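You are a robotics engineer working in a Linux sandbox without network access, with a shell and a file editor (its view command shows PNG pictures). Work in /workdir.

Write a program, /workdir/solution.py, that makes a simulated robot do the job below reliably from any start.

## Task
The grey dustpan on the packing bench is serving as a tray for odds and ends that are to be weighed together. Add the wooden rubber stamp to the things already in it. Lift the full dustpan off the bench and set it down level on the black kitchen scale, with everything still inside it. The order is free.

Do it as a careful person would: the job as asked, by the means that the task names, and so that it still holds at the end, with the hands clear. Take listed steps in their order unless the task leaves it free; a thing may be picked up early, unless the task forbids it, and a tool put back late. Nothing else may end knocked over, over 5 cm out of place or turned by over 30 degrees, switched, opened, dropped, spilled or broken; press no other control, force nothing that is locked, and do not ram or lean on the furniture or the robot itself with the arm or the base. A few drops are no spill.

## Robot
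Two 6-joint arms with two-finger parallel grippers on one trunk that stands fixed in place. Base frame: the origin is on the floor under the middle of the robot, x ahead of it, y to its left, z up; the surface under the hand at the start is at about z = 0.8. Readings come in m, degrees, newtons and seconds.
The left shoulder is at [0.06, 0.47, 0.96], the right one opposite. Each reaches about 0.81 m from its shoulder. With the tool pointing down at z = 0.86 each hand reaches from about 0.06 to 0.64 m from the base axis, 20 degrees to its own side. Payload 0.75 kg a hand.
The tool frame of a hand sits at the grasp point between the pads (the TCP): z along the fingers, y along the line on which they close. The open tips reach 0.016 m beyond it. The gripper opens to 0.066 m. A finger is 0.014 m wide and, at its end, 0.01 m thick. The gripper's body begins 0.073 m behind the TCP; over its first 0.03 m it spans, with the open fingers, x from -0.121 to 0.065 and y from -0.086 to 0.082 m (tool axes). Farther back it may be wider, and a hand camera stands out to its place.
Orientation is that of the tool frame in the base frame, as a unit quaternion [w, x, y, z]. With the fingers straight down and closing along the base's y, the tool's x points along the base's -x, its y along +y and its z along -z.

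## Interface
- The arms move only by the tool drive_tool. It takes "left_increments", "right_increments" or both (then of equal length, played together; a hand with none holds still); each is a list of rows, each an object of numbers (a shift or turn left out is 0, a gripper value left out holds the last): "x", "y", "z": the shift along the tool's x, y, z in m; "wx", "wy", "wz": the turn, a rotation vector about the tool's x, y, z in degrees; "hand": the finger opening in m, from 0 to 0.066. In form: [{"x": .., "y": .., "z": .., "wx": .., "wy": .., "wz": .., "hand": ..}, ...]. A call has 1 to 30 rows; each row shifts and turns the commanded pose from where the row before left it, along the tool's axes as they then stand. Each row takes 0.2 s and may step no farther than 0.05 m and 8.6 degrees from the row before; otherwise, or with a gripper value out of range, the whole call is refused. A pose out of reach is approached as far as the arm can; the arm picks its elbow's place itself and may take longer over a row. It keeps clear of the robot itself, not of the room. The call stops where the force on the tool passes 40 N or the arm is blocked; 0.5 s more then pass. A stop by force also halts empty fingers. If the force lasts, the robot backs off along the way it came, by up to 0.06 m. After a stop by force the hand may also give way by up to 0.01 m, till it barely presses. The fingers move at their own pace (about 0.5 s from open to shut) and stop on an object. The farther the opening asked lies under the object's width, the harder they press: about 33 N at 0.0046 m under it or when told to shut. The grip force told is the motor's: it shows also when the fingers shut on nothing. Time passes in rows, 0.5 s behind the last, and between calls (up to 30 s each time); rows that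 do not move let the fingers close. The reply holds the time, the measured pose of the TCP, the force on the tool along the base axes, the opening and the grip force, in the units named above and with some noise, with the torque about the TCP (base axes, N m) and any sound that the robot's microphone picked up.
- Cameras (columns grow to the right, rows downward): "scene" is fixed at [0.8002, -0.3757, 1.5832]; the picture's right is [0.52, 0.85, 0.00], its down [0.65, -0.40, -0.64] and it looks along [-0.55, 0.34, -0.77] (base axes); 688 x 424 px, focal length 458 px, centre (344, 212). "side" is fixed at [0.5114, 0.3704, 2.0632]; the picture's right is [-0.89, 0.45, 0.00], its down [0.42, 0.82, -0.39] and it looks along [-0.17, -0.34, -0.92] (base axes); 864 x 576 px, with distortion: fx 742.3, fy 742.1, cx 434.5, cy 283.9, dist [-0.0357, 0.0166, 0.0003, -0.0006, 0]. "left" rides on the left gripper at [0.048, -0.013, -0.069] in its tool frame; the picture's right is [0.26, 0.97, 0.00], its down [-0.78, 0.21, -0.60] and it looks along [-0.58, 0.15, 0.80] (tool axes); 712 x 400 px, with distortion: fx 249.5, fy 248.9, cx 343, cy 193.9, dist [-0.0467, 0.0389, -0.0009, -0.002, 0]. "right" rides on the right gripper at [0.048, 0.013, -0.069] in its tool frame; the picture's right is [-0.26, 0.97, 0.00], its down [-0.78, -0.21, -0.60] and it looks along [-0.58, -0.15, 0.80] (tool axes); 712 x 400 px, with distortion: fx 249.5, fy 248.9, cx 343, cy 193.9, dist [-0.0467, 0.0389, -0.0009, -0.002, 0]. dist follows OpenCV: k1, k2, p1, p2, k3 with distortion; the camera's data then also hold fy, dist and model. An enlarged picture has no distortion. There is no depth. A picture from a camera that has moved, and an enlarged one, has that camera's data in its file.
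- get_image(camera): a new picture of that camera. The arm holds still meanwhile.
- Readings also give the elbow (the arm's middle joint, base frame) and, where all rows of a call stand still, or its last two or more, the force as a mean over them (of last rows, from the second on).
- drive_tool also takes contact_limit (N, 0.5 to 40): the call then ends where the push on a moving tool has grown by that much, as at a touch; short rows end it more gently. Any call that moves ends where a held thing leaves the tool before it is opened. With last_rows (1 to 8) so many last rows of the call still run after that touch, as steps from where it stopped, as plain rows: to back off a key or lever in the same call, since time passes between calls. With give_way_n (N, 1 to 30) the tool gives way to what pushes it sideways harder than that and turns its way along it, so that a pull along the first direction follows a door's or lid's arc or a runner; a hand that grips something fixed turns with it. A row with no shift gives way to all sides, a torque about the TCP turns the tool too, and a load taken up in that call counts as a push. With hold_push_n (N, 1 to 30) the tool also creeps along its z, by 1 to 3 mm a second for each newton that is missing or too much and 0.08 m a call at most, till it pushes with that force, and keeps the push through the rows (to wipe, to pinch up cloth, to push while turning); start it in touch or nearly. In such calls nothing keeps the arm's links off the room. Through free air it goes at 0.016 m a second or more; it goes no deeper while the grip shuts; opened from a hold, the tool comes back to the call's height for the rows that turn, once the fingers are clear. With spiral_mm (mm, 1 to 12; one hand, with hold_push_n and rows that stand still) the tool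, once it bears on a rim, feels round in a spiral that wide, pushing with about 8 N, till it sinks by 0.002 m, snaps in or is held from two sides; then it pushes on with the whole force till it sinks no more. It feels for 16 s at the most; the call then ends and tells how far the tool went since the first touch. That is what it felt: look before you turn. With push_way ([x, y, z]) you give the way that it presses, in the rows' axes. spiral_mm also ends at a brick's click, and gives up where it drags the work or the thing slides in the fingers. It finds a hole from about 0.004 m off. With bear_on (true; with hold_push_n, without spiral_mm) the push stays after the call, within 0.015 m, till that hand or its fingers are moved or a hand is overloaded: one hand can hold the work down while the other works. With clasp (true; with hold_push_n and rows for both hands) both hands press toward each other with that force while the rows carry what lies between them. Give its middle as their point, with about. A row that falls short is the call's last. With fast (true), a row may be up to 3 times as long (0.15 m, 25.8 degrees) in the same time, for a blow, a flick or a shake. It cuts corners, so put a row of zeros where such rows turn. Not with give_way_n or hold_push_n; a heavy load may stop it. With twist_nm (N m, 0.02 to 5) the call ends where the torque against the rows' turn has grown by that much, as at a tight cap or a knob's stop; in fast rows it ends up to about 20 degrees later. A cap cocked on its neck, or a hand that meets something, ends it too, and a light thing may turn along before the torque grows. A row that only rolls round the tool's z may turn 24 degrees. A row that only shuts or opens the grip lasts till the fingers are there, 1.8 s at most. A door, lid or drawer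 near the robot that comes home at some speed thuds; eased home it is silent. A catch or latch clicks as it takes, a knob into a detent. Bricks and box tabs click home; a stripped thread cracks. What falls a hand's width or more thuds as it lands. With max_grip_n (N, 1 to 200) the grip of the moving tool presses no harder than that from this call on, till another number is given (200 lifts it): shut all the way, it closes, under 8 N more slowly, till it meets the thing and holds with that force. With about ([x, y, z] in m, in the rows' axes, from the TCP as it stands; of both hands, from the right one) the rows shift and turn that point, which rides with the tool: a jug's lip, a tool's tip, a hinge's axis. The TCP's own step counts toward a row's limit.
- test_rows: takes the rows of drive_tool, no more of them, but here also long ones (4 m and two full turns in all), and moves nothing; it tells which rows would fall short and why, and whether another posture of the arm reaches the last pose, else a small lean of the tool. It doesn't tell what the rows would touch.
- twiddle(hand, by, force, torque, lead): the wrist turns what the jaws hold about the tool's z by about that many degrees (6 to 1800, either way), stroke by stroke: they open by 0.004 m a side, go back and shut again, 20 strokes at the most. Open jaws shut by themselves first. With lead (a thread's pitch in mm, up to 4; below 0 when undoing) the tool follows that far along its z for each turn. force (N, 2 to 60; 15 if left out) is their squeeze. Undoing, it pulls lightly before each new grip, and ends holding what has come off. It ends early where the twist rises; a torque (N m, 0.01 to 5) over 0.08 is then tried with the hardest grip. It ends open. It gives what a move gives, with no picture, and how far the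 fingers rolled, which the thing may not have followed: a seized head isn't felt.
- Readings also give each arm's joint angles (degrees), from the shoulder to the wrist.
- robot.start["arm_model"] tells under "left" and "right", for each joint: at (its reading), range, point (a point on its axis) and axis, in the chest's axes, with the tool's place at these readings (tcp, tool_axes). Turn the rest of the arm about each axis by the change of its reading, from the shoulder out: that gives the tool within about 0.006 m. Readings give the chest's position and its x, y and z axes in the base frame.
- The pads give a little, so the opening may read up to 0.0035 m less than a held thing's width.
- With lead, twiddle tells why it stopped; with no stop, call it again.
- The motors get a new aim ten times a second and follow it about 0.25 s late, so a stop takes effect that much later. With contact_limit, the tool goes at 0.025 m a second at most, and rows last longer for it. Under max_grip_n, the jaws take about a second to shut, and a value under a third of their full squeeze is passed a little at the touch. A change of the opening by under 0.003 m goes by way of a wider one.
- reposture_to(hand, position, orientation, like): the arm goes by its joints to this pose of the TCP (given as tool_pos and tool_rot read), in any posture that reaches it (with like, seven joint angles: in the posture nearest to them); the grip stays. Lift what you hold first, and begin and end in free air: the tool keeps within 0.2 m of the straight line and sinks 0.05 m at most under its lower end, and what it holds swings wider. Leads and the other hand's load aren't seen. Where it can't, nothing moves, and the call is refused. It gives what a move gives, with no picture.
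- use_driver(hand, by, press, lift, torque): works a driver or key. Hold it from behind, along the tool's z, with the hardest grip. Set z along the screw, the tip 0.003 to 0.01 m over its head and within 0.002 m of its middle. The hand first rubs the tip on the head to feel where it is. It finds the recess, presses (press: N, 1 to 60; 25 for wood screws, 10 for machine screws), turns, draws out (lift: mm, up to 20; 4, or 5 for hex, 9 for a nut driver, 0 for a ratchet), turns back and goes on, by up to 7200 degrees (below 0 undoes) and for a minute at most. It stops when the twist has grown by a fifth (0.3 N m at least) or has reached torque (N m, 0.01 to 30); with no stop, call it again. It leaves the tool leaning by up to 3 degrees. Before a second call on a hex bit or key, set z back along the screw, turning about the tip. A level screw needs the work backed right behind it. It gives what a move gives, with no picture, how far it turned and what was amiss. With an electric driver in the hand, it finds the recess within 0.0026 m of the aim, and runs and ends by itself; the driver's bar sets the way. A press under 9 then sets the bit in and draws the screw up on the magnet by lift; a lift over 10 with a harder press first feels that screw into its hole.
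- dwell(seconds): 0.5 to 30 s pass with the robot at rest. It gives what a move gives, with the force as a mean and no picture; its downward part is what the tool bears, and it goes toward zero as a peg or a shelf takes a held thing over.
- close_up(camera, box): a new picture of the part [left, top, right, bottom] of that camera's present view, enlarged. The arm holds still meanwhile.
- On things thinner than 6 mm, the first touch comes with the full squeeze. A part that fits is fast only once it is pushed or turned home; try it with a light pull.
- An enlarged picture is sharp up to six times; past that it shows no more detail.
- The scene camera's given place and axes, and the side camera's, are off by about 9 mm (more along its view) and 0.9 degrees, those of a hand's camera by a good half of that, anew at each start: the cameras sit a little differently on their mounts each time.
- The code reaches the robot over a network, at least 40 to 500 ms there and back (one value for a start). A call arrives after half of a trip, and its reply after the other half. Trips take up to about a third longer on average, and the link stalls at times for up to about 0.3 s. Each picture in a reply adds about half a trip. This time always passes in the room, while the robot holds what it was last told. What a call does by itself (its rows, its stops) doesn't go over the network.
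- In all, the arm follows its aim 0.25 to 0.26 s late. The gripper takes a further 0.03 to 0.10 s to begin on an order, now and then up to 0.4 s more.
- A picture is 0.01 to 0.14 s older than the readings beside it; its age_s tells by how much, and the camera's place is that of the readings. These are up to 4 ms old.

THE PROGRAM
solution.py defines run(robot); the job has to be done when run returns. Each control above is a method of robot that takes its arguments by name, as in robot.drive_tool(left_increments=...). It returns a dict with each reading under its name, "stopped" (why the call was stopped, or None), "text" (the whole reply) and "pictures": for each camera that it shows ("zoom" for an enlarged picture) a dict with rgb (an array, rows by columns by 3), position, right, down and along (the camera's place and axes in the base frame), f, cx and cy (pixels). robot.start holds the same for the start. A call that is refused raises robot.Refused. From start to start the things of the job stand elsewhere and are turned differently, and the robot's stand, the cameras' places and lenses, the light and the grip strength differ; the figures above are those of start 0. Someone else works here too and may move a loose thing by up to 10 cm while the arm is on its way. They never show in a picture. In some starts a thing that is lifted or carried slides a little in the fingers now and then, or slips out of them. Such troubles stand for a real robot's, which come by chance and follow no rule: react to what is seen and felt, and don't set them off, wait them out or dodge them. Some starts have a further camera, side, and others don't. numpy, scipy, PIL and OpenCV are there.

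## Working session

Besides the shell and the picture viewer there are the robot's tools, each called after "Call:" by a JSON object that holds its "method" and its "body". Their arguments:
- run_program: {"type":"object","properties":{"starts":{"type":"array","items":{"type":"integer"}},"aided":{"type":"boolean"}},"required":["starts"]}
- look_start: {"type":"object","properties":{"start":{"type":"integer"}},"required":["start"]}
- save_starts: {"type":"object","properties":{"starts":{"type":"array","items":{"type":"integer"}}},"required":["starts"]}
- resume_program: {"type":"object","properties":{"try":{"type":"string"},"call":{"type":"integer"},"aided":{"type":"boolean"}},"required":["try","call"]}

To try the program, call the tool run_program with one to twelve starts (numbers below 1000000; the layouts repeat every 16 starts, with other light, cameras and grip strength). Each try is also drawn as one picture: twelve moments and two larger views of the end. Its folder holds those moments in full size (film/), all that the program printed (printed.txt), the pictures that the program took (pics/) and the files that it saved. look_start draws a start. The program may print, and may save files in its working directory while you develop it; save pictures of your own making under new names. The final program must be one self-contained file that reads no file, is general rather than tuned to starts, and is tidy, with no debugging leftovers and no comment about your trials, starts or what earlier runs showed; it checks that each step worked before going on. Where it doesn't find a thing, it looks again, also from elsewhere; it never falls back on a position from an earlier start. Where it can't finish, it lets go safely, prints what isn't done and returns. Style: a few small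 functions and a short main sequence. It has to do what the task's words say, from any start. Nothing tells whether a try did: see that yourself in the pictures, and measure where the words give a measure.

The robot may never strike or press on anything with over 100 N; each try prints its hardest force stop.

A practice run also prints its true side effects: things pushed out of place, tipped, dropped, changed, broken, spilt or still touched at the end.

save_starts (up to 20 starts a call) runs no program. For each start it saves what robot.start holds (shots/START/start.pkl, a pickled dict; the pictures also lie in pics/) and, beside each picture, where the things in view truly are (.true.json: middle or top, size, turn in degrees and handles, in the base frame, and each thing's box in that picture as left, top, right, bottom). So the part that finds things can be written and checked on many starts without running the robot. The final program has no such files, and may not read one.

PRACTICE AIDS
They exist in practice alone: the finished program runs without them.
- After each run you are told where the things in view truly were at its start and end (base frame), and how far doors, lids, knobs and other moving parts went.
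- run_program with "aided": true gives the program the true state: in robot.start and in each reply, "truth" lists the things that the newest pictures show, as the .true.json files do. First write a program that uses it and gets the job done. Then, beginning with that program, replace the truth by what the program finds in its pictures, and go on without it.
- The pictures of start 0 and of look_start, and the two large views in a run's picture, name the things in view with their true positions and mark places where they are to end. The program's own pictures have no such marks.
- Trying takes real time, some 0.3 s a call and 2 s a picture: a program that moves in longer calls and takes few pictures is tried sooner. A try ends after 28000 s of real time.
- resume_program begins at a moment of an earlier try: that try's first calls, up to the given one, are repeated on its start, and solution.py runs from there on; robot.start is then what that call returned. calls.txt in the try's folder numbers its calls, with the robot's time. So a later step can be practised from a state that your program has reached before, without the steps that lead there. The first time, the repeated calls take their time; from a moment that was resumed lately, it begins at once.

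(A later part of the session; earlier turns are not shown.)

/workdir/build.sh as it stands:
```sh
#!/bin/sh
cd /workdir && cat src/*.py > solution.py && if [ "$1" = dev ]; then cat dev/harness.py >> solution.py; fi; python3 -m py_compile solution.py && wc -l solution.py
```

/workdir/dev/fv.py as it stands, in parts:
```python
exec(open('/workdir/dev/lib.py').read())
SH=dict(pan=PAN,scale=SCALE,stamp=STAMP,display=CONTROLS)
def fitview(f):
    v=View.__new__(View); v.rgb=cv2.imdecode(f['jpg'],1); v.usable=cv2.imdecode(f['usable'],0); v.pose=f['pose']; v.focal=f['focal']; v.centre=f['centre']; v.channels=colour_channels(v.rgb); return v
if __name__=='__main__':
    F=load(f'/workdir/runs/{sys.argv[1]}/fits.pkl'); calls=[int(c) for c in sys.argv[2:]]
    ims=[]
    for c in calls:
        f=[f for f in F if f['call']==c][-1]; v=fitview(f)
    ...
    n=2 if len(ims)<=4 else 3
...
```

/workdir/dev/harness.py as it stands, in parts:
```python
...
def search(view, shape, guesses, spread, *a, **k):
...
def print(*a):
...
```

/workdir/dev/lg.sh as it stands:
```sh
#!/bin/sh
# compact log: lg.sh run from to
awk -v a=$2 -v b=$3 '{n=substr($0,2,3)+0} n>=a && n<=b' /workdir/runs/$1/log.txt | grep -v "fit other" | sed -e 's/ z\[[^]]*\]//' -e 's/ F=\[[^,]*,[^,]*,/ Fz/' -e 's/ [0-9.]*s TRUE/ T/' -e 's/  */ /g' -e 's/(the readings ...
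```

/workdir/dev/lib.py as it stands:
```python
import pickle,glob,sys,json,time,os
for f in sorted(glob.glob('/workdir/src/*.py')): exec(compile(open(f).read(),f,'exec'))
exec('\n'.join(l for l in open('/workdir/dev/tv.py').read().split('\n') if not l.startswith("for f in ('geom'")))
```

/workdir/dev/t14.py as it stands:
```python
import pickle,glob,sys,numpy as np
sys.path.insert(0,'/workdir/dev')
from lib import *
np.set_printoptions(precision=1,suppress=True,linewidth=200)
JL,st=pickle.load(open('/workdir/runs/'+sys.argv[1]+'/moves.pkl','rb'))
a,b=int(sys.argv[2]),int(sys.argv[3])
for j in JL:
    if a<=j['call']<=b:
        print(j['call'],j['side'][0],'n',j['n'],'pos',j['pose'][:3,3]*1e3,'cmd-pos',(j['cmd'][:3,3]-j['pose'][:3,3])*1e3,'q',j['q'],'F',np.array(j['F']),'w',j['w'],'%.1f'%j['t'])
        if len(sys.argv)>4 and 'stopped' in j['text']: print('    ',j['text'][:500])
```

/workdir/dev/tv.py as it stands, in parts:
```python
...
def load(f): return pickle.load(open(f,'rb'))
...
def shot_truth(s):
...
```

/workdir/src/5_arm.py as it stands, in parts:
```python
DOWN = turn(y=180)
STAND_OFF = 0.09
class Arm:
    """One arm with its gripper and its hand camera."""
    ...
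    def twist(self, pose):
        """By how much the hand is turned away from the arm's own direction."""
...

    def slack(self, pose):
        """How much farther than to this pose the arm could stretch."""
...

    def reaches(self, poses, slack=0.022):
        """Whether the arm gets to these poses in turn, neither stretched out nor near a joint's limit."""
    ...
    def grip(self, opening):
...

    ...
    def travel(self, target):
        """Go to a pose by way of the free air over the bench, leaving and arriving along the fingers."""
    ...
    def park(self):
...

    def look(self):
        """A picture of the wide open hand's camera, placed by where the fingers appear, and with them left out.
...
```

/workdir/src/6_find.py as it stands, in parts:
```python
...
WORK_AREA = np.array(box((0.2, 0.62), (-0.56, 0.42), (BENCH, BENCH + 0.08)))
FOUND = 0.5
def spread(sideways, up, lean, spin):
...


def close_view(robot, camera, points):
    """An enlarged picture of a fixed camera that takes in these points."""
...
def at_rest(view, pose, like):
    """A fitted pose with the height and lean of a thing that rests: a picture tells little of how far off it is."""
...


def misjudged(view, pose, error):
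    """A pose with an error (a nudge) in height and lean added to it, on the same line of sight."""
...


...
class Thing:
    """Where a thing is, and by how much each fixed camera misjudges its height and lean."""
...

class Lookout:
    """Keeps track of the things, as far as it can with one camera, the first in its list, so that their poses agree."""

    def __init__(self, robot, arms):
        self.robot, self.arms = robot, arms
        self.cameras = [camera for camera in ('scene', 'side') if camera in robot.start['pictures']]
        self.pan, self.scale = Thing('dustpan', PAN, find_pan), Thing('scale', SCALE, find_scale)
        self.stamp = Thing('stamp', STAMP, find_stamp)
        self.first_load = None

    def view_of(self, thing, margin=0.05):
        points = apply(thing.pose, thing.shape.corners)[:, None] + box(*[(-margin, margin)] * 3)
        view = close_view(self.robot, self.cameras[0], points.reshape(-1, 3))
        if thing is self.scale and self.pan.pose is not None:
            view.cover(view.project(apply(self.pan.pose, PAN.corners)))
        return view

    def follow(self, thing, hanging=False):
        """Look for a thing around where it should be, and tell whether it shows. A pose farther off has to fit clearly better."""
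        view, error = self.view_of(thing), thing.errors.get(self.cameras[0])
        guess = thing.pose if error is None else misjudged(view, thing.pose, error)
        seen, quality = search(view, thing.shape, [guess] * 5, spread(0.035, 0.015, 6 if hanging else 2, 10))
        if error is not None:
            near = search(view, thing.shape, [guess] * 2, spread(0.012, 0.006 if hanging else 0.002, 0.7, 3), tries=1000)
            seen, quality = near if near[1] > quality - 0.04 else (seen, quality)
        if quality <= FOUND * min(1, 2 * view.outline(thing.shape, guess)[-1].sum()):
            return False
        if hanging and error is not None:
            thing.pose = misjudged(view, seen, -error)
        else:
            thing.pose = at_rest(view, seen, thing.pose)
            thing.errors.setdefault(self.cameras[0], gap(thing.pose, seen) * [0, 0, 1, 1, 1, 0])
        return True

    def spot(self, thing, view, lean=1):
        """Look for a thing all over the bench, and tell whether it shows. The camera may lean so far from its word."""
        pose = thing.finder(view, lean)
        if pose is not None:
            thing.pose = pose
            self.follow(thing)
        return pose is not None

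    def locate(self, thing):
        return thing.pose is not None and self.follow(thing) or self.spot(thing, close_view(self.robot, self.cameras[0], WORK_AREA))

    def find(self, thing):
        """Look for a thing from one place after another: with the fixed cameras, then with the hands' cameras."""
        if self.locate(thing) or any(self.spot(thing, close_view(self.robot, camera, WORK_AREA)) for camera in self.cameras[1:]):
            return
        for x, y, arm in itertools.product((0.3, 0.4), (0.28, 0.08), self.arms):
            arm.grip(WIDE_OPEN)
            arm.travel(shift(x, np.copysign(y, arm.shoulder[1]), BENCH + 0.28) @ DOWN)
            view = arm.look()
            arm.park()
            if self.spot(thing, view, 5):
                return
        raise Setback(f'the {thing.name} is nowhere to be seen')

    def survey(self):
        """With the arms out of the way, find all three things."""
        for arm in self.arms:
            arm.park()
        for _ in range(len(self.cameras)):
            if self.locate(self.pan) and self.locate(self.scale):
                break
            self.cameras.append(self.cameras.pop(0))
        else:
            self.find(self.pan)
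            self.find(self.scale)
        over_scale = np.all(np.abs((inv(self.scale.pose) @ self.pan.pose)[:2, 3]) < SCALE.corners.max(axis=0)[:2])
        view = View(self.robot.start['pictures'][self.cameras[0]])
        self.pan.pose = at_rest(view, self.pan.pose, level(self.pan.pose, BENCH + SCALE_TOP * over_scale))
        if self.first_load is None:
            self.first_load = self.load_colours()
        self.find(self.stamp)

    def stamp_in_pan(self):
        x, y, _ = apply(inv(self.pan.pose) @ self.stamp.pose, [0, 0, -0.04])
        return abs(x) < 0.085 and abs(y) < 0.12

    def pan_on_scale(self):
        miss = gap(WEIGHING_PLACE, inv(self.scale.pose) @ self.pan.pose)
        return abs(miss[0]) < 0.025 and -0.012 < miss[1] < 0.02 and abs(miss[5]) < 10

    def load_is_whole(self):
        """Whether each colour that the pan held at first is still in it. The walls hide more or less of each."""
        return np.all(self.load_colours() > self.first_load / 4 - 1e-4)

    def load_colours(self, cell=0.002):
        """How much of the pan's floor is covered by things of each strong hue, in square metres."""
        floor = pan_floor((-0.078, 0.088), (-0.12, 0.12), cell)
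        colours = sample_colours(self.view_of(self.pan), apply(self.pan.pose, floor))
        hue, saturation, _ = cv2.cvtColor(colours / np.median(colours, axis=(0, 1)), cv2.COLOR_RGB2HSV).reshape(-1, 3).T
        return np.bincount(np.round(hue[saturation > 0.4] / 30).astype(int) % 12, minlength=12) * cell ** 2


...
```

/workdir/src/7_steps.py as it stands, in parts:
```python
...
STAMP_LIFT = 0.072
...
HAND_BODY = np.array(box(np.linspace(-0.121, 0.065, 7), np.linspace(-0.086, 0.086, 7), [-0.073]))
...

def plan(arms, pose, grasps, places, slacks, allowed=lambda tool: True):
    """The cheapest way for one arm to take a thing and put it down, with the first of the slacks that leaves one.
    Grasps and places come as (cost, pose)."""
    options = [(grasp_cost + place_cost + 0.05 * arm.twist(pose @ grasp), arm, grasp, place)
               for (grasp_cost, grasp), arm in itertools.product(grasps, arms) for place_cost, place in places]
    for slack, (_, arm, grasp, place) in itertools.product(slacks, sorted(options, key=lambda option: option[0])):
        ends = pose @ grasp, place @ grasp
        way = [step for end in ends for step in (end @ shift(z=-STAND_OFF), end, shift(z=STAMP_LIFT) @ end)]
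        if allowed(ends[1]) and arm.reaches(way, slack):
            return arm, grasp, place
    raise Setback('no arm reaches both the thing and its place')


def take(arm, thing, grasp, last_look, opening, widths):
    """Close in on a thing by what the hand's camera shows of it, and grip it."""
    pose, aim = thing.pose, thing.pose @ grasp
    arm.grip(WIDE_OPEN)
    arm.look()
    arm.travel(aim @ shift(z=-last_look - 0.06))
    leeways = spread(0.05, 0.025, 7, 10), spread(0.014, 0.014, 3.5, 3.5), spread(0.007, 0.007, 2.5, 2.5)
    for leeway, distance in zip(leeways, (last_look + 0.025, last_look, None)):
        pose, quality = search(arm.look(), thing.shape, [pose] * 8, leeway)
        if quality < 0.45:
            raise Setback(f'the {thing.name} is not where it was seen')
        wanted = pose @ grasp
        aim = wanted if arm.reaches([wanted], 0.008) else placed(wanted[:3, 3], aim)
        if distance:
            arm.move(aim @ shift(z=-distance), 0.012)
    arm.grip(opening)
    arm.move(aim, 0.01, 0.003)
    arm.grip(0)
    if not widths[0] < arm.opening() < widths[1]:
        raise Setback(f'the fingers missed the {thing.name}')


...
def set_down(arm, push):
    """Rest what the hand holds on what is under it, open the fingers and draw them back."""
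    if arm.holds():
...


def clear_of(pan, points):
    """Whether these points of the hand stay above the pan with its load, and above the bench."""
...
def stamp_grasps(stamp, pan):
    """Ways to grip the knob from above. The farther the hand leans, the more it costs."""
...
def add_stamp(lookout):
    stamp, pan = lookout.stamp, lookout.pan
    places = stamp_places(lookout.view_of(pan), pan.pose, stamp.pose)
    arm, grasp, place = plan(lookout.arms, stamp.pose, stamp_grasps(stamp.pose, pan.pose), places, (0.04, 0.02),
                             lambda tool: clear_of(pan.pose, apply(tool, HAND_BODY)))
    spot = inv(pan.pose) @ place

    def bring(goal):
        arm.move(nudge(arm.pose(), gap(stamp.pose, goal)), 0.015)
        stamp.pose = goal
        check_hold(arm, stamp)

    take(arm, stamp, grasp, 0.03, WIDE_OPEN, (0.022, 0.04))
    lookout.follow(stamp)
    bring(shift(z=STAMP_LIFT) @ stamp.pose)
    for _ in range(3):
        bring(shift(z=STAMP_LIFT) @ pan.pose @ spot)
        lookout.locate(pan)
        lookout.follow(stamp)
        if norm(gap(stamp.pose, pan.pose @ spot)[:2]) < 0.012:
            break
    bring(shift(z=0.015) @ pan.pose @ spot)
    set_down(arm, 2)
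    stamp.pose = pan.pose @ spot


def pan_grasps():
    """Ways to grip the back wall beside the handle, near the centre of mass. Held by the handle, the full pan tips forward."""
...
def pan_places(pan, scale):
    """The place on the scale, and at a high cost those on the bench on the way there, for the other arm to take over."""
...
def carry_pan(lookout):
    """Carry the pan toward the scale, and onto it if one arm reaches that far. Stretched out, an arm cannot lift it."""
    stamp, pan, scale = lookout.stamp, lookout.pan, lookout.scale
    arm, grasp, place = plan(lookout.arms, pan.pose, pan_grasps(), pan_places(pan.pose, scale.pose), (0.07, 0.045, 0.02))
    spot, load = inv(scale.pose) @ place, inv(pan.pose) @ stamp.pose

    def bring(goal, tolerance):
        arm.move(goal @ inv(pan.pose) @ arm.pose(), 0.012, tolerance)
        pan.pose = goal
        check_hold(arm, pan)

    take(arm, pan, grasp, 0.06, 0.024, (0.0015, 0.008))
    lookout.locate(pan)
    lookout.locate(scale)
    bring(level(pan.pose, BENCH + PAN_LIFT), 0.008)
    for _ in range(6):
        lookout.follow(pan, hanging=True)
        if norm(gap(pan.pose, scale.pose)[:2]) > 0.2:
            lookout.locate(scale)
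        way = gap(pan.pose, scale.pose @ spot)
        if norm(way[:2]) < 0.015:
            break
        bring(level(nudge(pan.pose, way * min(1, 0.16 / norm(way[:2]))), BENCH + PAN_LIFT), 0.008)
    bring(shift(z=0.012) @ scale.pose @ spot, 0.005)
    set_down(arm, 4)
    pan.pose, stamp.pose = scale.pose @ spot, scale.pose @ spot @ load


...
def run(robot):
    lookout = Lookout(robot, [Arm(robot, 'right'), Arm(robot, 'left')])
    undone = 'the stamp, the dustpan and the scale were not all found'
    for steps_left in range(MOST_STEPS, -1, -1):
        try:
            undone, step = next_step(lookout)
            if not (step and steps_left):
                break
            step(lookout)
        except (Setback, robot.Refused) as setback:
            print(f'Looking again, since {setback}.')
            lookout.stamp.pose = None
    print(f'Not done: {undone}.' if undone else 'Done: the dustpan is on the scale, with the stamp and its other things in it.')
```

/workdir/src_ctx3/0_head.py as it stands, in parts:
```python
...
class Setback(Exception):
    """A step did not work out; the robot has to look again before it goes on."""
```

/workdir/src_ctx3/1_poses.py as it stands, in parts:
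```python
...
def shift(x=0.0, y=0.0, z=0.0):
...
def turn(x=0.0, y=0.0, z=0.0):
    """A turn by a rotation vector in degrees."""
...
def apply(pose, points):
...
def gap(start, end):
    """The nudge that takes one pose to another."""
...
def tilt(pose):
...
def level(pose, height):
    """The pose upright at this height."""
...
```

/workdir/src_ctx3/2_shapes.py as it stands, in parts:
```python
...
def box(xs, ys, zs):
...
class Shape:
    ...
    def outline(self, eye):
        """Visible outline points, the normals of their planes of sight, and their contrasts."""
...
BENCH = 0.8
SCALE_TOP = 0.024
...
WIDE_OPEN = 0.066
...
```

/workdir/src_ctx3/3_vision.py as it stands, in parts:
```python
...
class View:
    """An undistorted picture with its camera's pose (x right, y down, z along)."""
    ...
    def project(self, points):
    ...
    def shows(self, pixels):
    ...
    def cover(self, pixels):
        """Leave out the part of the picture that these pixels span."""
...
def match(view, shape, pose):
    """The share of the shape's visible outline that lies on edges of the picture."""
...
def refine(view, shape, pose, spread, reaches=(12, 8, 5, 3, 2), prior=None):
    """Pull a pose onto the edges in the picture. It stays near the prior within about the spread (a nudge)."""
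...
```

View /workdir/pics/a.png

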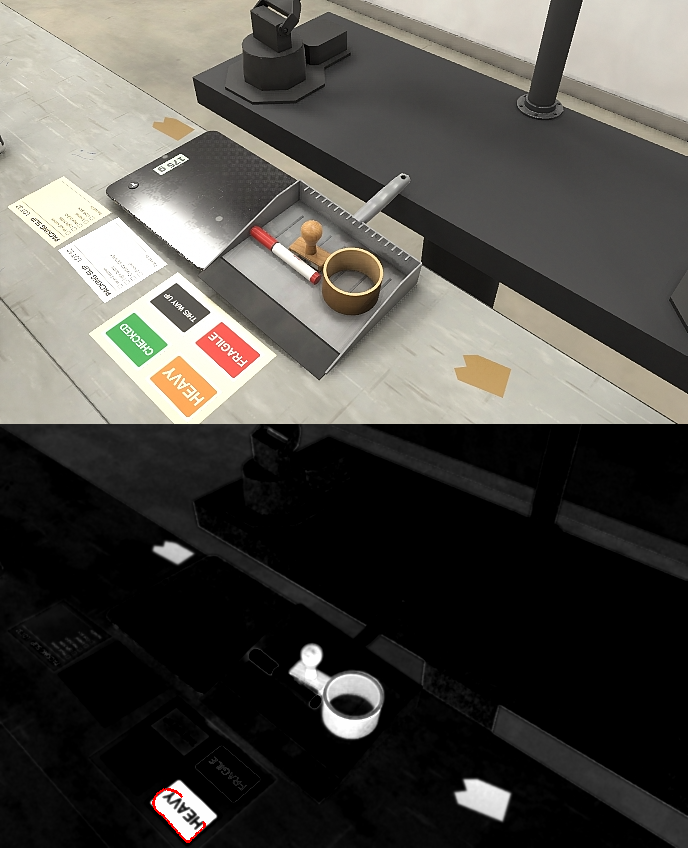

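```bash
cd /workdir && dev/lg.sh 014_start25 7 40 180; python3 dev/t14.py 014_start25 20 28; python3 dev/t14.py 014_start25 54 60
```

```text
[ 7 6.3] load [12. 56. 0. 0. 0. 0. 0. 0. 0. 0. 0. 0.]
[ 8 6.3] fit stamp scene q=0.72 (413 -83 840 | 1.4 -0.8 -11.4) T yaw -13.0 tilt 0 h[0.459, -0.071, 0.861]
[ 9 6.3] fit stamp scene q=0.72 (407 -88 831 | 1.9 -1.2 -14.0) d[-21 -18 -30 2 -1 -3] T yaw -13.0 tilt 0 h[0.459, -0.071, 0.861]
[ 10 6.3] plan left tool (428 -69 861 | -18.3 -31.7 -58.1) -> (407 106 865 | -40.9 -17.0 -129.8) place (407 106 865 | 0.0 0.0 -89.0) 0.7s
[ 11 32.7] left grip 0.066 moved=[-0.9 1.6 -1.3 -0.2 -0.2 0.2] w=0.0658 g=0.0 Fz 1.9]
[ 14 41.1] left move (403 -25 935 | -18.3 -31.7 -58.1) n=1 miss=[-0.6 0.2 0.6 0.6 -0.1 -0.4] w=0.0658 g=0.1 Fz 0.1]
[ 15 41.1] fit stamp left q=0.65 (466 -81 857 | 1.7 2.0 -13.7) d[ 37 -12 -4 2 2 0] T yaw -13.0 tilt 0 h[0.459, -0.071, 0.861]
[ 17 46.4] left move (451 -56 904 | -17.4 -29.1 -57.9) n=2 miss=[ 0.8 -2.3 -0.7 -0.1 -0. -0.2] w=0.0658 g=0.0 Fz 0.3]
[ 18 46.4] fit stamp left q=0.62 (462 -79 858 | 1.8 2.1 -14.3) d[-3 2 1 0 0 -1] T yaw -13.0 tilt 0 h[0.459, -0.071, 0.861]
[ 19 51.2] left move (455 -65 883 | -17.5 -29.0 -58.5) n=1 miss=[0.5 2.8 1.7 0.2 0.1 0.1] w=0.0658 g=0.0 Fz -1.2]
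[ 20 51.2] fit stamp left q=0.61 (462 -78 858 | 1.9 1.8 -14.5) d[0 1 0 0 0 0] T yaw -13.0 tilt 0 h[0.459, -0.071, 0.861]
[ 21 55.5] left grip 0.066 moved=[ 0.8 -0.5 0.2 -0.2 -0.1 -0.1] w=0.0658 g=0.0 Fz 0.1]
[ 22 57.0] left move (462 -78 858 | -17.4 -29.1 -58.7) n=1 miss=[ 0.9 1.9 -0.5 0.3 -0.1 0.1] w=0.0658 g=0.1 Fz 0.9]
[ 23 58.1] left grip 0 moved=[-0.7 -0.9 -0.1 -0.2 0.2 0. ] w=0.0297 g=33.4 Fz 1.9]
[ 24 58.1] fit stamp scene q=0.32 (410 -86 835 | 1.5 -1.3 -13.2) d[3 2 3 0 0 1] T yaw -13.0 tilt 1 h[0.461, -0.071, 0.861]
[ 24 58.1] fit stamp scene q=0.32 (408 -88 831 | 1.8 -1.4 -13.8) d[1 0 0 0 0 0] T yaw -13.0 tilt 1 h[0.461, -0.071, 0.861]
[ 26 63.9] STOPPED stopped in row 3 (left hand): the force on the tool passed its limit at 40 N 
[ 26 63.9] PRINT Looking again, since the left arm was stopped: stopped in row 3 (left hand): the force on the tool passed its limit at 40 N 
[ 28 68.1] after touch TRUE yaw -13.0 tilt 2 h[0.463, -0.073, 0.895]
[ 30 72.6] after touch TRUE yaw -13.0 tilt 1 h[0.464, -0.075, 0.861]
[ 32 77.1] after touch TRUE yaw -13.0 tilt 0 h[0.464, -0.075, 0.861]
[ 32 77.1] left touch moved=[ 2.2 -3.6 -75.7 -1.5 -1.2 0. ] w=0.0297 g=33.1 Fz 8.5] 
[ 33 78.8] left grip 0.0547 moved=[-0.7 0.9 -0.6 0.2 0.3 0. ] w=0.0550 g=0.0 Fz 0.5]
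[ 37 87.5] left move (240 470 1130 | 0.0 -30.0 0.0) n=2 miss=[-2.6 1.4 1.2 -0.5 -0.3 0.4] w=0.0550 g=0.0 Fz -10.7]
[ 38 87.5] fit pan scene q=0.79 (422 139 797 | -0.4 1.1 -1.3) d[0 0 0 0 0 0] T top[0.45, 0.137, 0.805] yaw 0.0 tilt 0 h[0.293, 0.137, 0.849]
[ 38 87.5] fit pan scene q=0.79 (422 139 797 | -0.4 1.0 -1.2) d[0 0 0 0 0 0] T top[0.45, 0.137, 0.805] yaw 0.0 tilt 0 h[0.293, 0.137, 0.849]
[ 39 87.5] fit scale scene q=0.83 (392 -295 804 | -0.0 0.0 -1.5) d[-4 -3 -4 0 -1 0] T yaw 0.0 tilt 0 c[0.425, -0.3, 0.812]
[ 39 87.5] fit scale scene q=0.82 (394 -292 806 | 0.2 -0.1 -1.5) d[-2 -1 -1 0 -1 0] T yaw 0.0 tilt 0 c[0.425, -0.3, 0.812]
[ 40 87.5] fit stamp scene q=0.72 (420 -86 843 | 1.8 -1.0 -13.6) T yaw -15.0 tilt 0 h[0.464, -0.075, 0.861]
21 l n 1 pos [456.  -62.5 885.1] cmd-pos [ 1.3  0.6 -4.1] q [ 51.8  48.5  53.    7.   46.7 -11.7] F [-15.   17.6   0.1] w 0.0658 55.5
22 l n 4 pos [463.  -76.4 857.8] cmd-pos [ 0.6 -1.2 -3.6] q [ 52.3  54.7  46.4   5.9  47.2 -10.8] F [-19.1  26.4   0.9] w 0.0658 57.0
23 l n 1 pos [462.3 -77.3 857.7] cmd-pos [ 1.3 -0.3 -3.5] q [ 52.4  54.8  46.3   6.2  47.2 -10.8] F [-16.5  21.8   1.9] w 0.0297 58.1
25 l n 5 pos [460.6 -75.7 897.2] cmd-pos [ 2.6 -2.  29. ] q [52.3 54.7 38.   5.5 58.  -9.7] F [-3.4  4.7 -9. ] w 0.0297 62.1
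26 l n 3 pos [463.3 -78.8 933.5] cmd-pos [ 0.5  0.5 25.2] q [52.3 52.6 36.   5.4 59.1 -9.6] F [  9.6 -13.5   3.8] w 0.0297 63.9
27 l n 18 pos [464.4 -80.2 892.6] cmd-pos [-0.6  1.9 66.1] q [ 52.3  52.8  44.1   6.   49.8 -10.7] F [ 4.5 -6.1  5.7] w 0.0297 68.1
54 l n 4 pos [467.3 -80.9 856.4] cmd-pos [  0.1  -0.2 111.3] q [ 52.2  56.6  43.1   6.2  48.3 -10.9] F [-21.   27.6  -0.1] w 0.0655 130.8
55 l n 1 pos [468.  -82.3 857.1] cmd-pos [ -0.6   1.2 110.6] q [ 52.2  56.9  42.5   6.2  48.4 -11. ] F [ 2.5 -2.4  4. ] w 0.03 132.1
57 l n 5 pos [466.8 -80.4 906.3] cmd-pos [ -0.8   0.1 133.4] q [52.2 56.8 32.6  5.3 60.4 -9.5] F [-8.3 11.8 -7.5] w 0.03 135.7
58 l n 2 pos [468.5 -82.2 920.3] cmd-pos [ -2.2   1.  142.3] q [52.2 56.4 31.   5.1 61.2 -9.4] F [ 25.2 -30.8   0.5] w 0.03 137.0
59 l n 1 pos [468.1 -82.6 929. ] cmd-pos [ -2.8   1.8 142.4] q [52.2 55.  32.4  5.3 60.1 -9.4] F [-0.7  1.7  1. ] w 0.03 138.1
60 l n 18 pos [469.  -83.6 882.3] cmd-pos [ -3.7   2.8 189.1] q [ 52.3  55.5  40.7   5.8  50.7 -10.5] F [ 0.3 -1.3  5.4] w 0.03 142.4
```

```bash
cd /workdir && dev/lg.sh 014_start107 94 113 180;  dev/lg.sh 014_start25 198 215 180
```

```text
[ 95 215.8] right move (291 -1 879 | 15.7 -10.2 86.7) n=2 miss=[-0.4 0.4 1.6 -0.1 0.2 0.4] w=0.0027 g=33.5 Fz -12.9]
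[ 96 215.8] fit pan scene q=0.74 (362 39 867 | -1.3 -0.1 -0.2) d[11 5 10 -2 -4 0] T top[0.369, 0.043, 0.859] yaw 0.0 tilt 2 h[0.212, 0.044, 0.901]
[ 96 215.8] fit pan scene q=0.73 (357 38 864 | -0.4 2.7 -1.0) d[ 6 5 7 -1 -1 0] T top[0.369, 0.043, 0.859] yaw 0.0 tilt 2 h[0.212, 0.044, 0.901]
[ 97 215.8] fit scale scene q=0.84 (363 -256 810 | -0.6 0.5 -0.0) d[0 0 0 0 0 0] T yaw 0.0 tilt 0 c[0.375, -0.25, 0.812]
[ 97 215.8] fit scale scene q=0.84 (363 -256 810 | -0.6 0.5 -0.0) d[0 0 0 0 0 0] T yaw 0.0 tilt 0 c[0.375, -0.25, 0.812]
[ 99 224.4] right move (292 -162 874 | 17.1 -9.6 87.5) n=2 miss=[ 0.9 0.6 2.9 1. -0.2 0.1] w=0.0026 g=33.3 Fz -4.9]
[100 224.4] fit pan scene q=0.69 (361 -127 854 | -5.7 1.6 1.6) d[ 4 -6 -3 -6 -2 2] T top[0.372, -0.122, 0.849] yaw 2.0 tilt 5 h[0.215, -0.122, 0.892]
[100 224.4] fit pan scene q=0.61 (367 -119 864 | -2.4 2.3 -0.1) d[10 2 7 -3 -1 0] T top[0.372, -0.122, 0.849] yaw 2.0 tilt 5 h[0.215, -0.122, 0.892]
[101 228.6] right move (289 -256 878 | 23.7 -13.8 85.4) n=1 miss=[-0.3 -0.3 1.2 -0.2 -0.1 -0.3] w=0.0026 g=33.0 Fz -8.0]
[102 228.6] fit pan scene q=0.74 (353 -229 853 | -1.4 3.9 0.2) d[-4 -9 -4 -2 0 0] T top[0.366, -0.222, 0.85] yaw 0.0 tilt 3 h[0.212, -0.222, 0.9]
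[102 228.6] fit pan scene q=0.73 (355 -227 855 | -1.0 3.8 0.1) d[-3 -7 -2 -1 0 0] T top[0.366, -0.222, 0.85] yaw 0.0 tilt 3 h[0.212, -0.222, 0.9]
[104 232.7] right move (291 -249 862 | 24.2 -15.0 85.0) n=2 miss=[-0.1 -1. -0. 0.2 -0.2 0.2] w=0.0027 g=33.8 Fz 1.6]
[106 237.1] after touch TRUE top[0.371, -0.213, 0.831] yaw 1.0 tilt 1 h[0.215, -0.217, 0.877]
[106 237.1] right touch moved=[ 2.2 1.2 -3.5 0.2 -0.6 0.4] w=0.0027 g=32.9 Fz 5.7] 
[107 238.8] right grip 0.027700000000000002 moved=[-0.5 1. -0.6 0.1 0.3 -0.3] w=0.0277 g=0.1 Fz 4.8]
[110 246.4] right move (240 -470 1130 | 0.0 -30.0 0.0) n=1 miss=[ 0.9 0.5 -1.5 0.7 -0.5 0.2] w=0.0277 g=0.0 Fz -8.4]
[111 246.4] fit pan scene q=0.71 (361 -217 836 | -0.4 1.6 1.1) d[ 3 3 10 -1 -2 1] T top[0.371, -0.213, 0.829] yaw 1.0 tilt 0 h[0.214, -0.217, 0.873]
[111 246.4] fit pan scene q=0.69 (356 -223 829 | -0.8 2.4 0.9) d[-2 -2 3 -1 -1 1] T top[0.371, -0.213, 0.829] yaw 1.0 tilt 0 h[0.214, -0.217, 0.873]
[112 246.4] fit scale scene q=0.70 (374 -242 815 | -4.2 2.2 -2.3) d[12 14 5 -4 2 -2] T yaw 0.0 tilt 0 c[0.375, -0.25, 0.812]
[112 246.4] fit scale scene q=0.64 (377 -254 809 | -1.0 1.6 -1.9) d[14 2 0 0 1 -2] T yaw 0.0 tilt 0 c[0.375, -0.25, 0.812]
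[113 246.4] fit stamp scene q=0.56 (331 -260 885 | 3.7 -0.4 -94.4) d[-10 -13 -6 0 -1 0] T yaw 88.0 tilt 0 h[0.355, -0.24, 0.888]
[113 246.4] fit stamp scene q=0.56 (336 -254 890 | 3.1 -0.1 -94.9) d[-5 -7 0 0 -1 0] T yaw 88.0 tilt 0 h[0.355, -0.24, 0.888]
[113 246.4] plan right tool (272 -268 849 | 11.9 -11.7 90.3) -> (284 -249 849 | 11.5 -11.9 87.1) place (366 -212 824 | 0.0 0.0 -2.3) 0.0s
[198 421.3] fit pan scene q=0.75 (403 -3 859 | 4.6 -1.2 -4.2) d[ 9 7 6 5 -2 0] T top[0.427, -0.008, 0.857] yaw -3.0 tilt 5 h[0.27, -0.004, 0.897]
[198 421.3] fit pan scene q=0.68 (394 -10 848 | 2.6 0.3 -4.6) d[-1 0 -5 3 -1 0] T top[0.427, -0.008, 0.857] yaw -3.0 tilt 5 h[0.27, -0.004, 0.897]
[199 421.3] fit scale scene q=0.84 (391 -295 803 | -0.1 0.0 -1.4) d[-5 -4 -5 -1 -1 0] T yaw 0.0 tilt 0 c[0.425, -0.3, 0.812]
[199 421.3] fit scale scene q=0.84 (394 -292 807 | 0.0 -0.1 -1.5) d[-2 -1 -1 0 -1 0] T yaw 0.0 tilt 0 c[0.425, -0.3, 0.812]
[201 430.3] right move (337 -207 872 | 9.5 -7.1 91.3) n=2 miss=[ 0.7 1.1 4. 0.7 -0.4 0.4] w=0.0030 g=33.1 Fz -7.1]
[202 430.3] fit pan scene q=0.73 (394 -160 858 | 0.2 0.2 -2.3) d[ 0 3 5 1 -1 0] T top[0.42, -0.168, 0.854] yaw -1.0 tilt 0 h[0.263, -0.165, 0.898]
[202 430.3] fit pan scene q=0.73 (391 -163 855 | -0.0 0.6 -2.5) d[-3 0 2 0 0 0] T top[0.42, -0.168, 0.854] yaw -1.0 tilt 0 h[0.263, -0.165, 0.898]
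[203 434.8] right move (336 -302 874 | 10.0 -7.3 92.7) n=1 miss=[-0.6 0.6 -1.2 0.1 0.5 -0.4] w=0.0030 g=33.2 Fz -9.0]
[204 434.8] fit pan scene q=0.75 (387 -258 850 | -0.6 1.3 -2.0) d[-2 -1 -3 0 0 -1] T top[0.417, -0.264, 0.849] yaw 0.0 tilt 1 h[0.261, -0.262, 0.894]
[204 434.8] fit pan scene q=0.75 (387 -257 851 | -0.6 1.1 -1.9) d[-1 0 -2 0 0 0] T top[0.417, -0.264, 0.849] yaw 0.0 tilt 1 h[0.261, -0.262, 0.894]
[206 438.7] right move (336 -302 855 | 10.5 -7.3 92.7) n=2 miss=[ 0.8 -0.8 -0.1 -0. -0. -0.1] w=0.0030 g=33.0 Fz 4.5]
[208 442.9] after touch TRUE top[0.421, -0.264, 0.829] yaw 0.0 tilt 0 h[0.264, -0.263, 0.873]
[208 442.9] right touch moved=[ 1.6 1. -3. 0.2 -0.4 -0.2] w=0.0030 g=33.4 Fz 9.9] 
[209 444.2] right grip 0.028 moved=[-0.2 -0.1 -0.2 0. 0.2 0.1] w=0.0280 g=0.0 Fz 4.1]
[212 451.4] right move (240 -470 1130 | 0.0 -30.0 0.0) n=1 miss=[-2.3 -0.6 1.8 0.6 -0.9 0. ] w=0.0280 g=0.1 Fz -7.3]
[213 451.4] fit pan scene q=0.72 (394 -255 835 | -0.1 0.4 -1.7) d[ 6 3 13 0 -1 0] T top[0.421, -0.264, 0.829] yaw 0.0 tilt 0 h[0.265, -0.263, 0.873]
[213 451.4] fit pan scene q=0.72 (385 -263 823 | -0.2 1.1 -1.7) d[-3 -6 2 0 0 0] T top[0.421, -0.264, 0.829] yaw 0.0 tilt 0 h[0.265, -0.263, 0.873]
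[214 451.4] fit scale scene q=0.73 (407 -278 813 | -4.0 2.6 -3.7) d[12 13 5 -4 2 -2] T yaw 0.0 tilt 0 c[0.425, -0.3, 0.812]
[214 451.4] fit scale scene q=0.65 (403 -286 808 | -1.8 2.2 -3.7) d[ 8 5 1 -2 2 -2] T yaw 0.0 tilt 0 c[0.425, -0.3, 0.812]
[215 451.4] fit stamp scene q=0.62 (357 -315 869 | -0.4 -3.7 83.7) d[ 2 2 13 0 -1 -2] T yaw -93.0 tilt 0 h[0.41, -0.299, 0.888]
[215 451.4] fit stamp scene q=0.62 (348 -326 856 | -0.3 -3.3 83.9) d[-7 -9 1 0 -1 -1] T yaw -93.0 tilt 0 h[0.41, -0.299, 0.888]
[215 451.4] plan right tool (304 -300 849 | 11.5 -11.9 87.7) -> (318 -281 849 | 11.3 -12.0 85.8) place (401 -246 824 | 0.0 0.0 -3.7) 0.0s
```

```bash
cd /workdir && cat > dev/t16.py <<'E'
exec(open('/workdir/dev/fv.py').read().split("if __name__")[0])
for d in sorted(glob.glob('/workdir/runs/01[34]*')):
    F=load(d+'/fits.pkl'); out=[]
    S=[f for f in F if f['shape']=='scale' and f['guess'] is not None and f['spread'][0]==0.012 and f['spread'][2]==0.002]
    for f in S:
        v=fitview(f); share=v.outline(SCALE,f['guess'])[-1].sum()
        if share<0.9:
            r=refine(v,SCALE,f['guess'],spread(0.002,0.001,0.2,0.3),(3,2,2))
            out.append('%d:%.2f g%.2f r%.2f n%.2f(%.0f)'%(f['call'],share,match(v,SCALE,f['guess']),match(v,SCALE,r),f['q'],1e3*norm(gap(f['guess'],f['fit'])[:2])))
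    print(d.split('/')[-1],' | '.join(out[-3:]))
E
OMP_NUM_THREADS=1 python3 dev/t16.py; python3 dev/fv.py 014_start107 97 112 144; cat dev/t10.py | head -30
```

```text
013_start15 217:0.51 g0.72 r0.71 n0.72(1)
013_start18 81:0.49 g0.77 r0.76 n0.77(0)
013_start25 333:0.77 g0.82 r0.80 n0.83(2) | 347:0.45 g0.64 r0.64 n0.68(2)
013_start32 
013_start39 75:0.69 g0.82 r0.82 n0.83(1) | 89:0.20 g0.34 r0.33 n0.33(2)
013_start44 83:0.48 g0.75 r0.75 n0.74(0)
013_start46 67:0.75 g0.70 r0.70 n0.70(0) | 82:0.37 g0.49 r0.49 n0.49(2)
013_start5 146:0.54 g0.67 r0.72 n0.71(4)
014_start101 110:0.48 g0.64 r0.65 n0.65(0)
014_start102 63:0.78 g0.83 r0.84 n0.84(1) | 94:0.79 g0.83 r0.83 n0.84(1) | 109:0.27 g0.41 r0.41 n0.57(11)
014_start103 154:0.84 g0.84 r0.84 n0.84(0) | 158:0.79 g0.80 r0.82 n0.82(2) | 173:0.36 g0.56 r0.56 n0.57(0)
014_start104 110:0.44 g0.76 r0.76 n0.76(1)
014_start105 108:0.39 g0.59 r0.59 n0.59(3)
014_start106 63:0.76 g0.83 r0.83 n0.83(0) | 77:0.37 g0.60 r0.60 n0.60(0)
014_start107 112:0.41 g0.53 r0.53 n0.64(14) | 128:0.49 g0.39 r0.60 n0.67(2) | 144:0.40 g0.23 r0.57 n0.66(13)
014_start108 110:0.49 g0.76 r0.75 n0.76(0)
014_start15 123:0.57 g0.66 r0.65 n0.69(4)
014_start25 214:0.40 g0.55 r0.55 n0.65(9) | 230:0.48 g0.34 r0.57 n0.64(7) | 246:0.41 g0.26 r0.59 n0.61(7)
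exec(open('/workdir/dev/lib.py').read())
class R: start=load('/workdir/shots/0/start.pkl')
arms=[Arm(R,'right'),Arm(R,'left')]
print(arms[0].chain.limits, arms[0].length, arms[0].wrist)
def ok(arm,pose,g): 
    e=pose@g; return arm.reaches([e@shift(z=-0.09),e,shift(z=0.05)@e])
for dx in (0.35,0.40,0.45,0.5,0.55):
  for dy in (0.0,0.087,0.137,0.187,0.24,0.29):
    pan=shift(dx,dy,0.8); place=shift(min(max(dx,.4),.45)-0.037,min(max(dy,.087),.187)-0.394,0.824)
    out=[]
    for name,G in (('back',lambda p:shift(-0.081,-0.035,0.022)@turn(z=90)@turn(y=-p)@DOWN),('handle',lambda p:shift(-0.1,0,0.044)@turn(y=-p)@DOWN)):
        ps=range(0,56,5)
        out.append(name+' '+''.join('B' if ok(arms[0],pan,G(p)) and ok(arms[0],place,G(p)) else 'p' if ok(arms[0],pan,G(p)) else 's' if ok(arms[0],place,G(p)) else '.' for p in ps))
    print(dx,dy,*out)
```

View /workdir/pics/a.png

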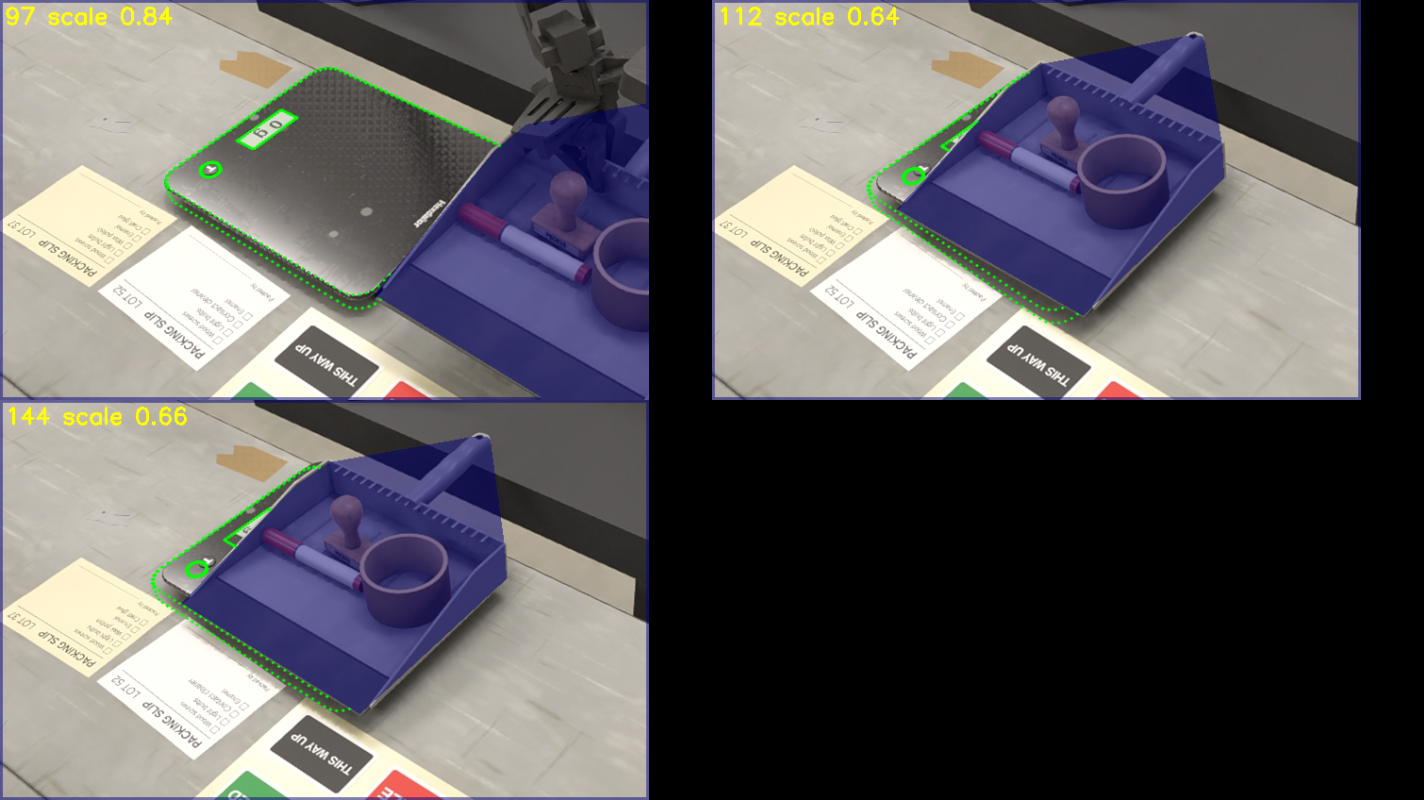

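```bash
cd /workdir && python3 - <<'E'
p='src/6_find.py'; s=open(p).read()
a=s.index('class Lookout:'); b=s.index('    def stamp_in_pan')
s=s[:a]+'''class Lookout:
    """Keeps track of the things, as far as it can with one camera, the first in its list, so that their poses agree."""

    def __init__(self, robot, arms):
        self.robot, self.arms = robot, arms
        self.cameras = [camera for camera in ('scene', 'side') if camera in robot.start['pictures']]
        self.pan, self.scale = Thing('dustpan', PAN, find_pan), Thing('scale', SCALE, find_scale)
        self.stamp = Thing('stamp', STAMP, find_stamp)
        self.first_load = self.stamp_spot = None

    def view_of(self, thing, camera=None, margin=0.05):
        points = apply(thing.pose, thing.shape.corners)[:, None] + box(*[(-margin, margin)] * 3)
        view = close_view(self.robot, camera or self.cameras[0], points.reshape(-1, 3))
        if thing is self.scale and self.pan.pose is not None:
            view.cover(view.project(apply(self.pan.pose, PAN.corners)))
        return view

    def follow(self, thing, camera=None, resting=True):
        """Look for a thing around where it should be, and tell whether it shows.
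        A pose farther off has to fit clearly better, and a half hidden thing keeps a pose that still fits."""
        camera = camera or self.cameras[0]
        view, error = self.view_of(thing, camera), thing.errors.get(camera)
        guess = thing.pose if error is None else misjudged(view, thing.pose, error)
        shown = view.outline(thing.shape, guess)[-1].sum()
        enough = FOUND * min(1, 2 * shown)
        if error is not None and shown < 0.65 and match(view, thing.shape, guess) > enough:
            return True
        seen, quality = search(view, thing.shape, [guess] * 5, spread(0.035, 0.015, 2 if resting else 6, 10))
        if error is not None:
            near = search(view, thing.shape, [guess] * 2, spread(0.012, 0.002 if resting else 0.006, 0.7, 3), tries=1000)
            seen, quality = near if near[1] > quality - 0.04 else (seen, quality)
        if quality > enough and (resting or error is None):
            thing.pose = at_rest(view, seen, thing.pose)
            thing.errors.setdefault(camera, gap(thing.pose, seen) * [0, 0, 1, 1, 1, 0])
        elif quality > enough:
            thing.pose = misjudged(view, seen, -error)
        return quality > enough

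    def spot(self, thing, camera):
        """Look for a thing all over the bench, and tell whether it shows. What looks like it has to bear a closer look."""
        view, before = close_view(self.robot, camera, WORK_AREA), thing.pose
        for _ in range(3):
            thing.pose = thing.finder(view, 1)
            if thing.pose is None:
                break
            if self.follow(thing, camera):
                return True
            view.cover(view.project(apply(thing.pose, thing.shape.corners)))
        thing.pose = before
        return False

    def locate(self, thing):
        return thing.pose is not None and self.follow(thing) or self.spot(thing, self.cameras[0])

    def find(self, thing):
        """Look for a thing from one place after another: with the fixed cameras, then with the hands' cameras."""
        if self.locate(thing) or any(self.spot(thing, camera) for camera in self.cameras[1:]):
            return
        for x, y, arm in itertools.product((0.3, 0.4), (0.28, 0.08), self.arms):
            arm.grip(WIDE_OPEN)
            arm.travel(shift(x, np.copysign(y, arm.shoulder[1]), BENCH + 0.28) @ DOWN)
            pose = thing.finder(arm.look(), 5)
            arm.park()
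            if pose is not None:
                thing.pose = pose
                return
        raise Setback(f'the {thing.name} is nowhere to be seen')

    def settle_pan(self):
        """Mend the pan's pose by what it rests on: the bench, the scale, or both, when it leans on the scale's edge."""
        view = View(self.robot.start['pictures'][self.cameras[0]])
        low, half, high = (at_rest(view, self.pan.pose, level(self.pan.pose, BENCH + k * SCALE_TOP)) for k in (0, 0.5, 1))
        apart = abs((inv(self.scale.pose) @ low)[1, 3])
        self.pan.pose = low if apart > 0.28 else half if apart > 0.13 else high
        if self.pan.pose is half:
            self.follow(self.pan, resting=False)

    def survey(self):
        """With the arms out of the way, find all three things."""
        for arm in self.arms:
            arm.park()
        for _ in range(len(self.cameras)):
            if self.locate(self.pan) and self.locate(self.scale):
                break
            self.cameras.append(self.cameras.pop(0))
        else:
            self.find(self.pan)
            self.find(self.scale)
        self.settle_pan()
        if self.first_load is None:
            self.first_load = self.load_colours()
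        self.stamp.pose = None if self.stamp_spot is None else self.pan.pose @ self.stamp_spot
        self.find(self.stamp)
        self.stamp_spot = inv(self.pan.pose) @ self.stamp.pose if self.stamp_in_pan() else None

'''+s[b:]
open(p,'w').write(s)

p='src/7_steps.py'; s=open(p).read()
a=s.index('def plan('); b=s.index('def take(')
s=s[:a]+'''def plan(arms, pose, grasps, places, ease, allowed=lambda tool: True):
    """The cheapest way for one arm to take a thing and put it down. Grasps and places come as (cost, pose).
    It costs much to leave the arm less slack than the ease: stretched out, it cannot lift, and misreads its forces."""
    options = []
    for (grasp_cost, grasp), (place_cost, place), arm in itertools.product(grasps, places, arms):
        strain = max(0, ease - arm.slack(pose @ grasp), ease - arm.slack(place @ grasp))
        options.append((grasp_cost + place_cost + 4000 * strain + 0.05 * arm.twist(pose @ grasp), arm, grasp, place))
    for _, arm, grasp, place in sorted(options, key=lambda option: option[0]):
        ends = pose @ grasp, place @ grasp
        way = [step for end in ends for step in (end @ shift(z=-STAND_OFF), end, shift(z=STAMP_LIFT) @ end)]
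        if allowed(ends[1]) and arm.reaches(way):
            return arm, grasp, place
    raise Setback('no arm reaches both the thing and its place')


'''+s[b:]
s=s.replace("places, (0.04, 0.02),","places, 0.07,").replace("(0.07, 0.045, 0.02))","0.1)")
s=s.replace("    set_down(arm, 2)\n    stamp.pose = pan.pose @ spot\n","    set_down(arm, 2)\n    lookout.stamp_spot = spot\n")
s=s.replace(" Stretched out, an arm cannot lift it.\"\"\"\n    stamp, pan, scale = lookout.stamp, lookout.pan, lookout.scale","\"\"\"\n    pan, scale = lookout.pan, lookout.scale")
s=s.replace("    spot, load = inv(scale.pose) @ place, inv(pan.pose) @ stamp.pose\n","    spot = inv(scale.pose) @ place\n")
s=s.replace("    pan.pose, stamp.pose = scale.pose @ spot, scale.pose @ spot @ load\n","    pan.pose = scale.pose @ spot\n")
s=s.replace("hanging=True","resting=False").replace("            lookout.stamp.pose = None\n","")
open(p,'w').write(s)
E
cat > dev/t17.py <<'E'
exec(open('/workdir/dev/lib.py').read())
np.set_printoptions(precision=3,suppress=True)
for n in range(16):
    class R: start=load(f'/workdir/shots/{n}/start.pkl')
    arms=[Arm(R,'right'),Arm(R,'left')]
    T={t['name']:t for c in ('side','scene') for t in json.load(open(glob.glob(f'/workdir/shots/{n}/pics/*{c}.true.json')[0]))} if 0 else None
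    P=shot_truth(n) if 0 else None
    T={}
    for f in glob.glob(f'/workdir/shots/{n}/**/*.true.json',recursive=True):
        j=json.load(open(f)); j=j if isinstance(j,list) else j.get('things',j)
        for t in j: T.setdefault(t['name'],{}).update(t) if t['name']!='dustpan' or 'top' in t else None
    st=T['rubber stamp']; pan=shift(*T['dustpan']['top'][:2],BENCH); stamp=shift(*st['handles'][0])@turn(z=st['yaw'])
    places=[(0.02*abs(a)+(0 if abs((st['yaw']+a)%180-90)<8 else 20),pan@shift(-0.012,-0.025,0.065)@turn(z=st['yaw']+a)) for a in range(-180,180,15) if abs((st['yaw']+a)%180-90)<25]
    t=time.time()
    arm,g,pl=plan(arms,stamp,stamp_grasps(stamp,pan),places,0.07,lambda tool: clear_of(pan, apply(tool, HAND_BODY)))
    sc=pan@shift(-0.025,-0.437)
    a2,g2,p2=plan(arms,pan,pan_grasps(),pan_places(pan,sc),0.1)
    out=f'{a2.side[0]} lean {tilt(g2@DOWN):.0f} {a2.slack(pan@g2):.3f} {a2.slack(p2@g2):.3f}'
    if p2[2,3]<0.81:
        a3,g3,p3=plan(arms,p2,pan_grasps(),pan_places(p2,sc),0.1); out+=f' y{(p2-sc)[1,3]:.2f} -> {a3.side[0]} lean {tilt(g3@DOWN):.0f} {a3.slack(p2@g3):.3f}'
    print(n,pan[:2,3],stamp[:2,3],arm.side[0],'lean %.0f slack %.3f %.3f'%(tilt(stamp@g@DOWN),arm.slack(stamp@g),arm.slack(pl@g)),'| pan',out,'%.1fs'%(time.time()-t))
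E
OMP_NUM_THREADS=1 python3 dev/t17.py
```

```text
0 [0.4   0.137] [ 0.363 -0.114] l lean 40 slack 0.073 0.192 | pan l lean 15 0.247 0.157 y0.30 -> r lean 15 0.157 0.5s
1 [0.4   0.137] [ 0.459 -0.114] r lean 45 slack 0.164 0.071 | pan l lean 15 0.247 0.157 y0.30 -> r lean 15 0.157 0.5s
2 [0.45  0.087] [ 0.421 -0.145] r lean 40 slack 0.202 0.078 | pan r lean 25 0.072 0.311 0.5s
3 [0.45  0.137] [ 0.468 -0.102] r lean 45 slack 0.195 0.051 | pan l lean 15 0.209 0.129 y0.30 -> r lean 15 0.129 0.5s
4 [0.45  0.187] [0.442 0.011] l lean 20 slack 0.069 0.116 | pan l lean 15 0.238 0.168 y0.30 -> r lean 20 0.103 0.6s
5 [0.45  0.187] [0.454 0.021] l lean 20 slack 0.069 0.116 | pan l lean 15 0.238 0.168 y0.30 -> r lean 20 0.103 0.4s
6 [0.4   0.137] [ 0.396 -0.109] l lean 45 slack 0.076 0.237 | pan l lean 15 0.247 0.157 y0.30 -> r lean 15 0.157 0.5s
7 [0.4   0.137] [ 0.437 -0.103] r lean 45 slack 0.218 0.071 | pan l lean 15 0.247 0.157 y0.30 -> r lean 15 0.157 0.6s
8 [0.4   0.137] [ 0.476 -0.095] r lean 45 slack 0.071 0.071 | pan l lean 15 0.247 0.157 y0.30 -> r lean 15 0.157 0.5s
9 [0.45  0.137] [ 0.459 -0.071] l lean 45 slack 0.071 0.097 | pan l lean 15 0.209 0.129 y0.30 -> r lean 15 0.129 0.5s
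10 [0.4   0.087] [ 0.472 -0.15 ] r lean 30 slack 0.133 0.072 | pan r lean 25 0.099 0.358 0.4s
11 [0.4   0.187] [ 0.368 -0.072] l lean 30 slack 0.077 0.192 | pan l lean 15 0.278 0.198 y0.30 -> r lean 15 0.114 0.4s
12 [0.4   0.137] [ 0.481 -0.05 ] r lean 45 slack 0.150 0.070 | pan l lean 15 0.247 0.157 y0.30 -> r lean 15 0.157 0.4s
13 [0.4   0.137] [ 0.468 -0.076] r lean 45 slack 0.152 0.070 | pan l lean 15 0.247 0.157 y0.30 -> r lean 15 0.157 0.5s
14 [0.4   0.137] [ 0.427 -0.045] l lean 35 slack 0.083 0.156 | pan l lean 15 0.247 0.157 y0.30 -> r lean 15 0.157 0.5s
15 [0.4   0.187] [ 0.428 -0.045] l lean 35 slack 0.083 0.192 | pan l lean 15 0.278 0.198 y0.30 -> r lean 15 0.114 0.6s
```

```bash
cd /workdir && ./build.sh dev
```

```text
1009 solution.py
```

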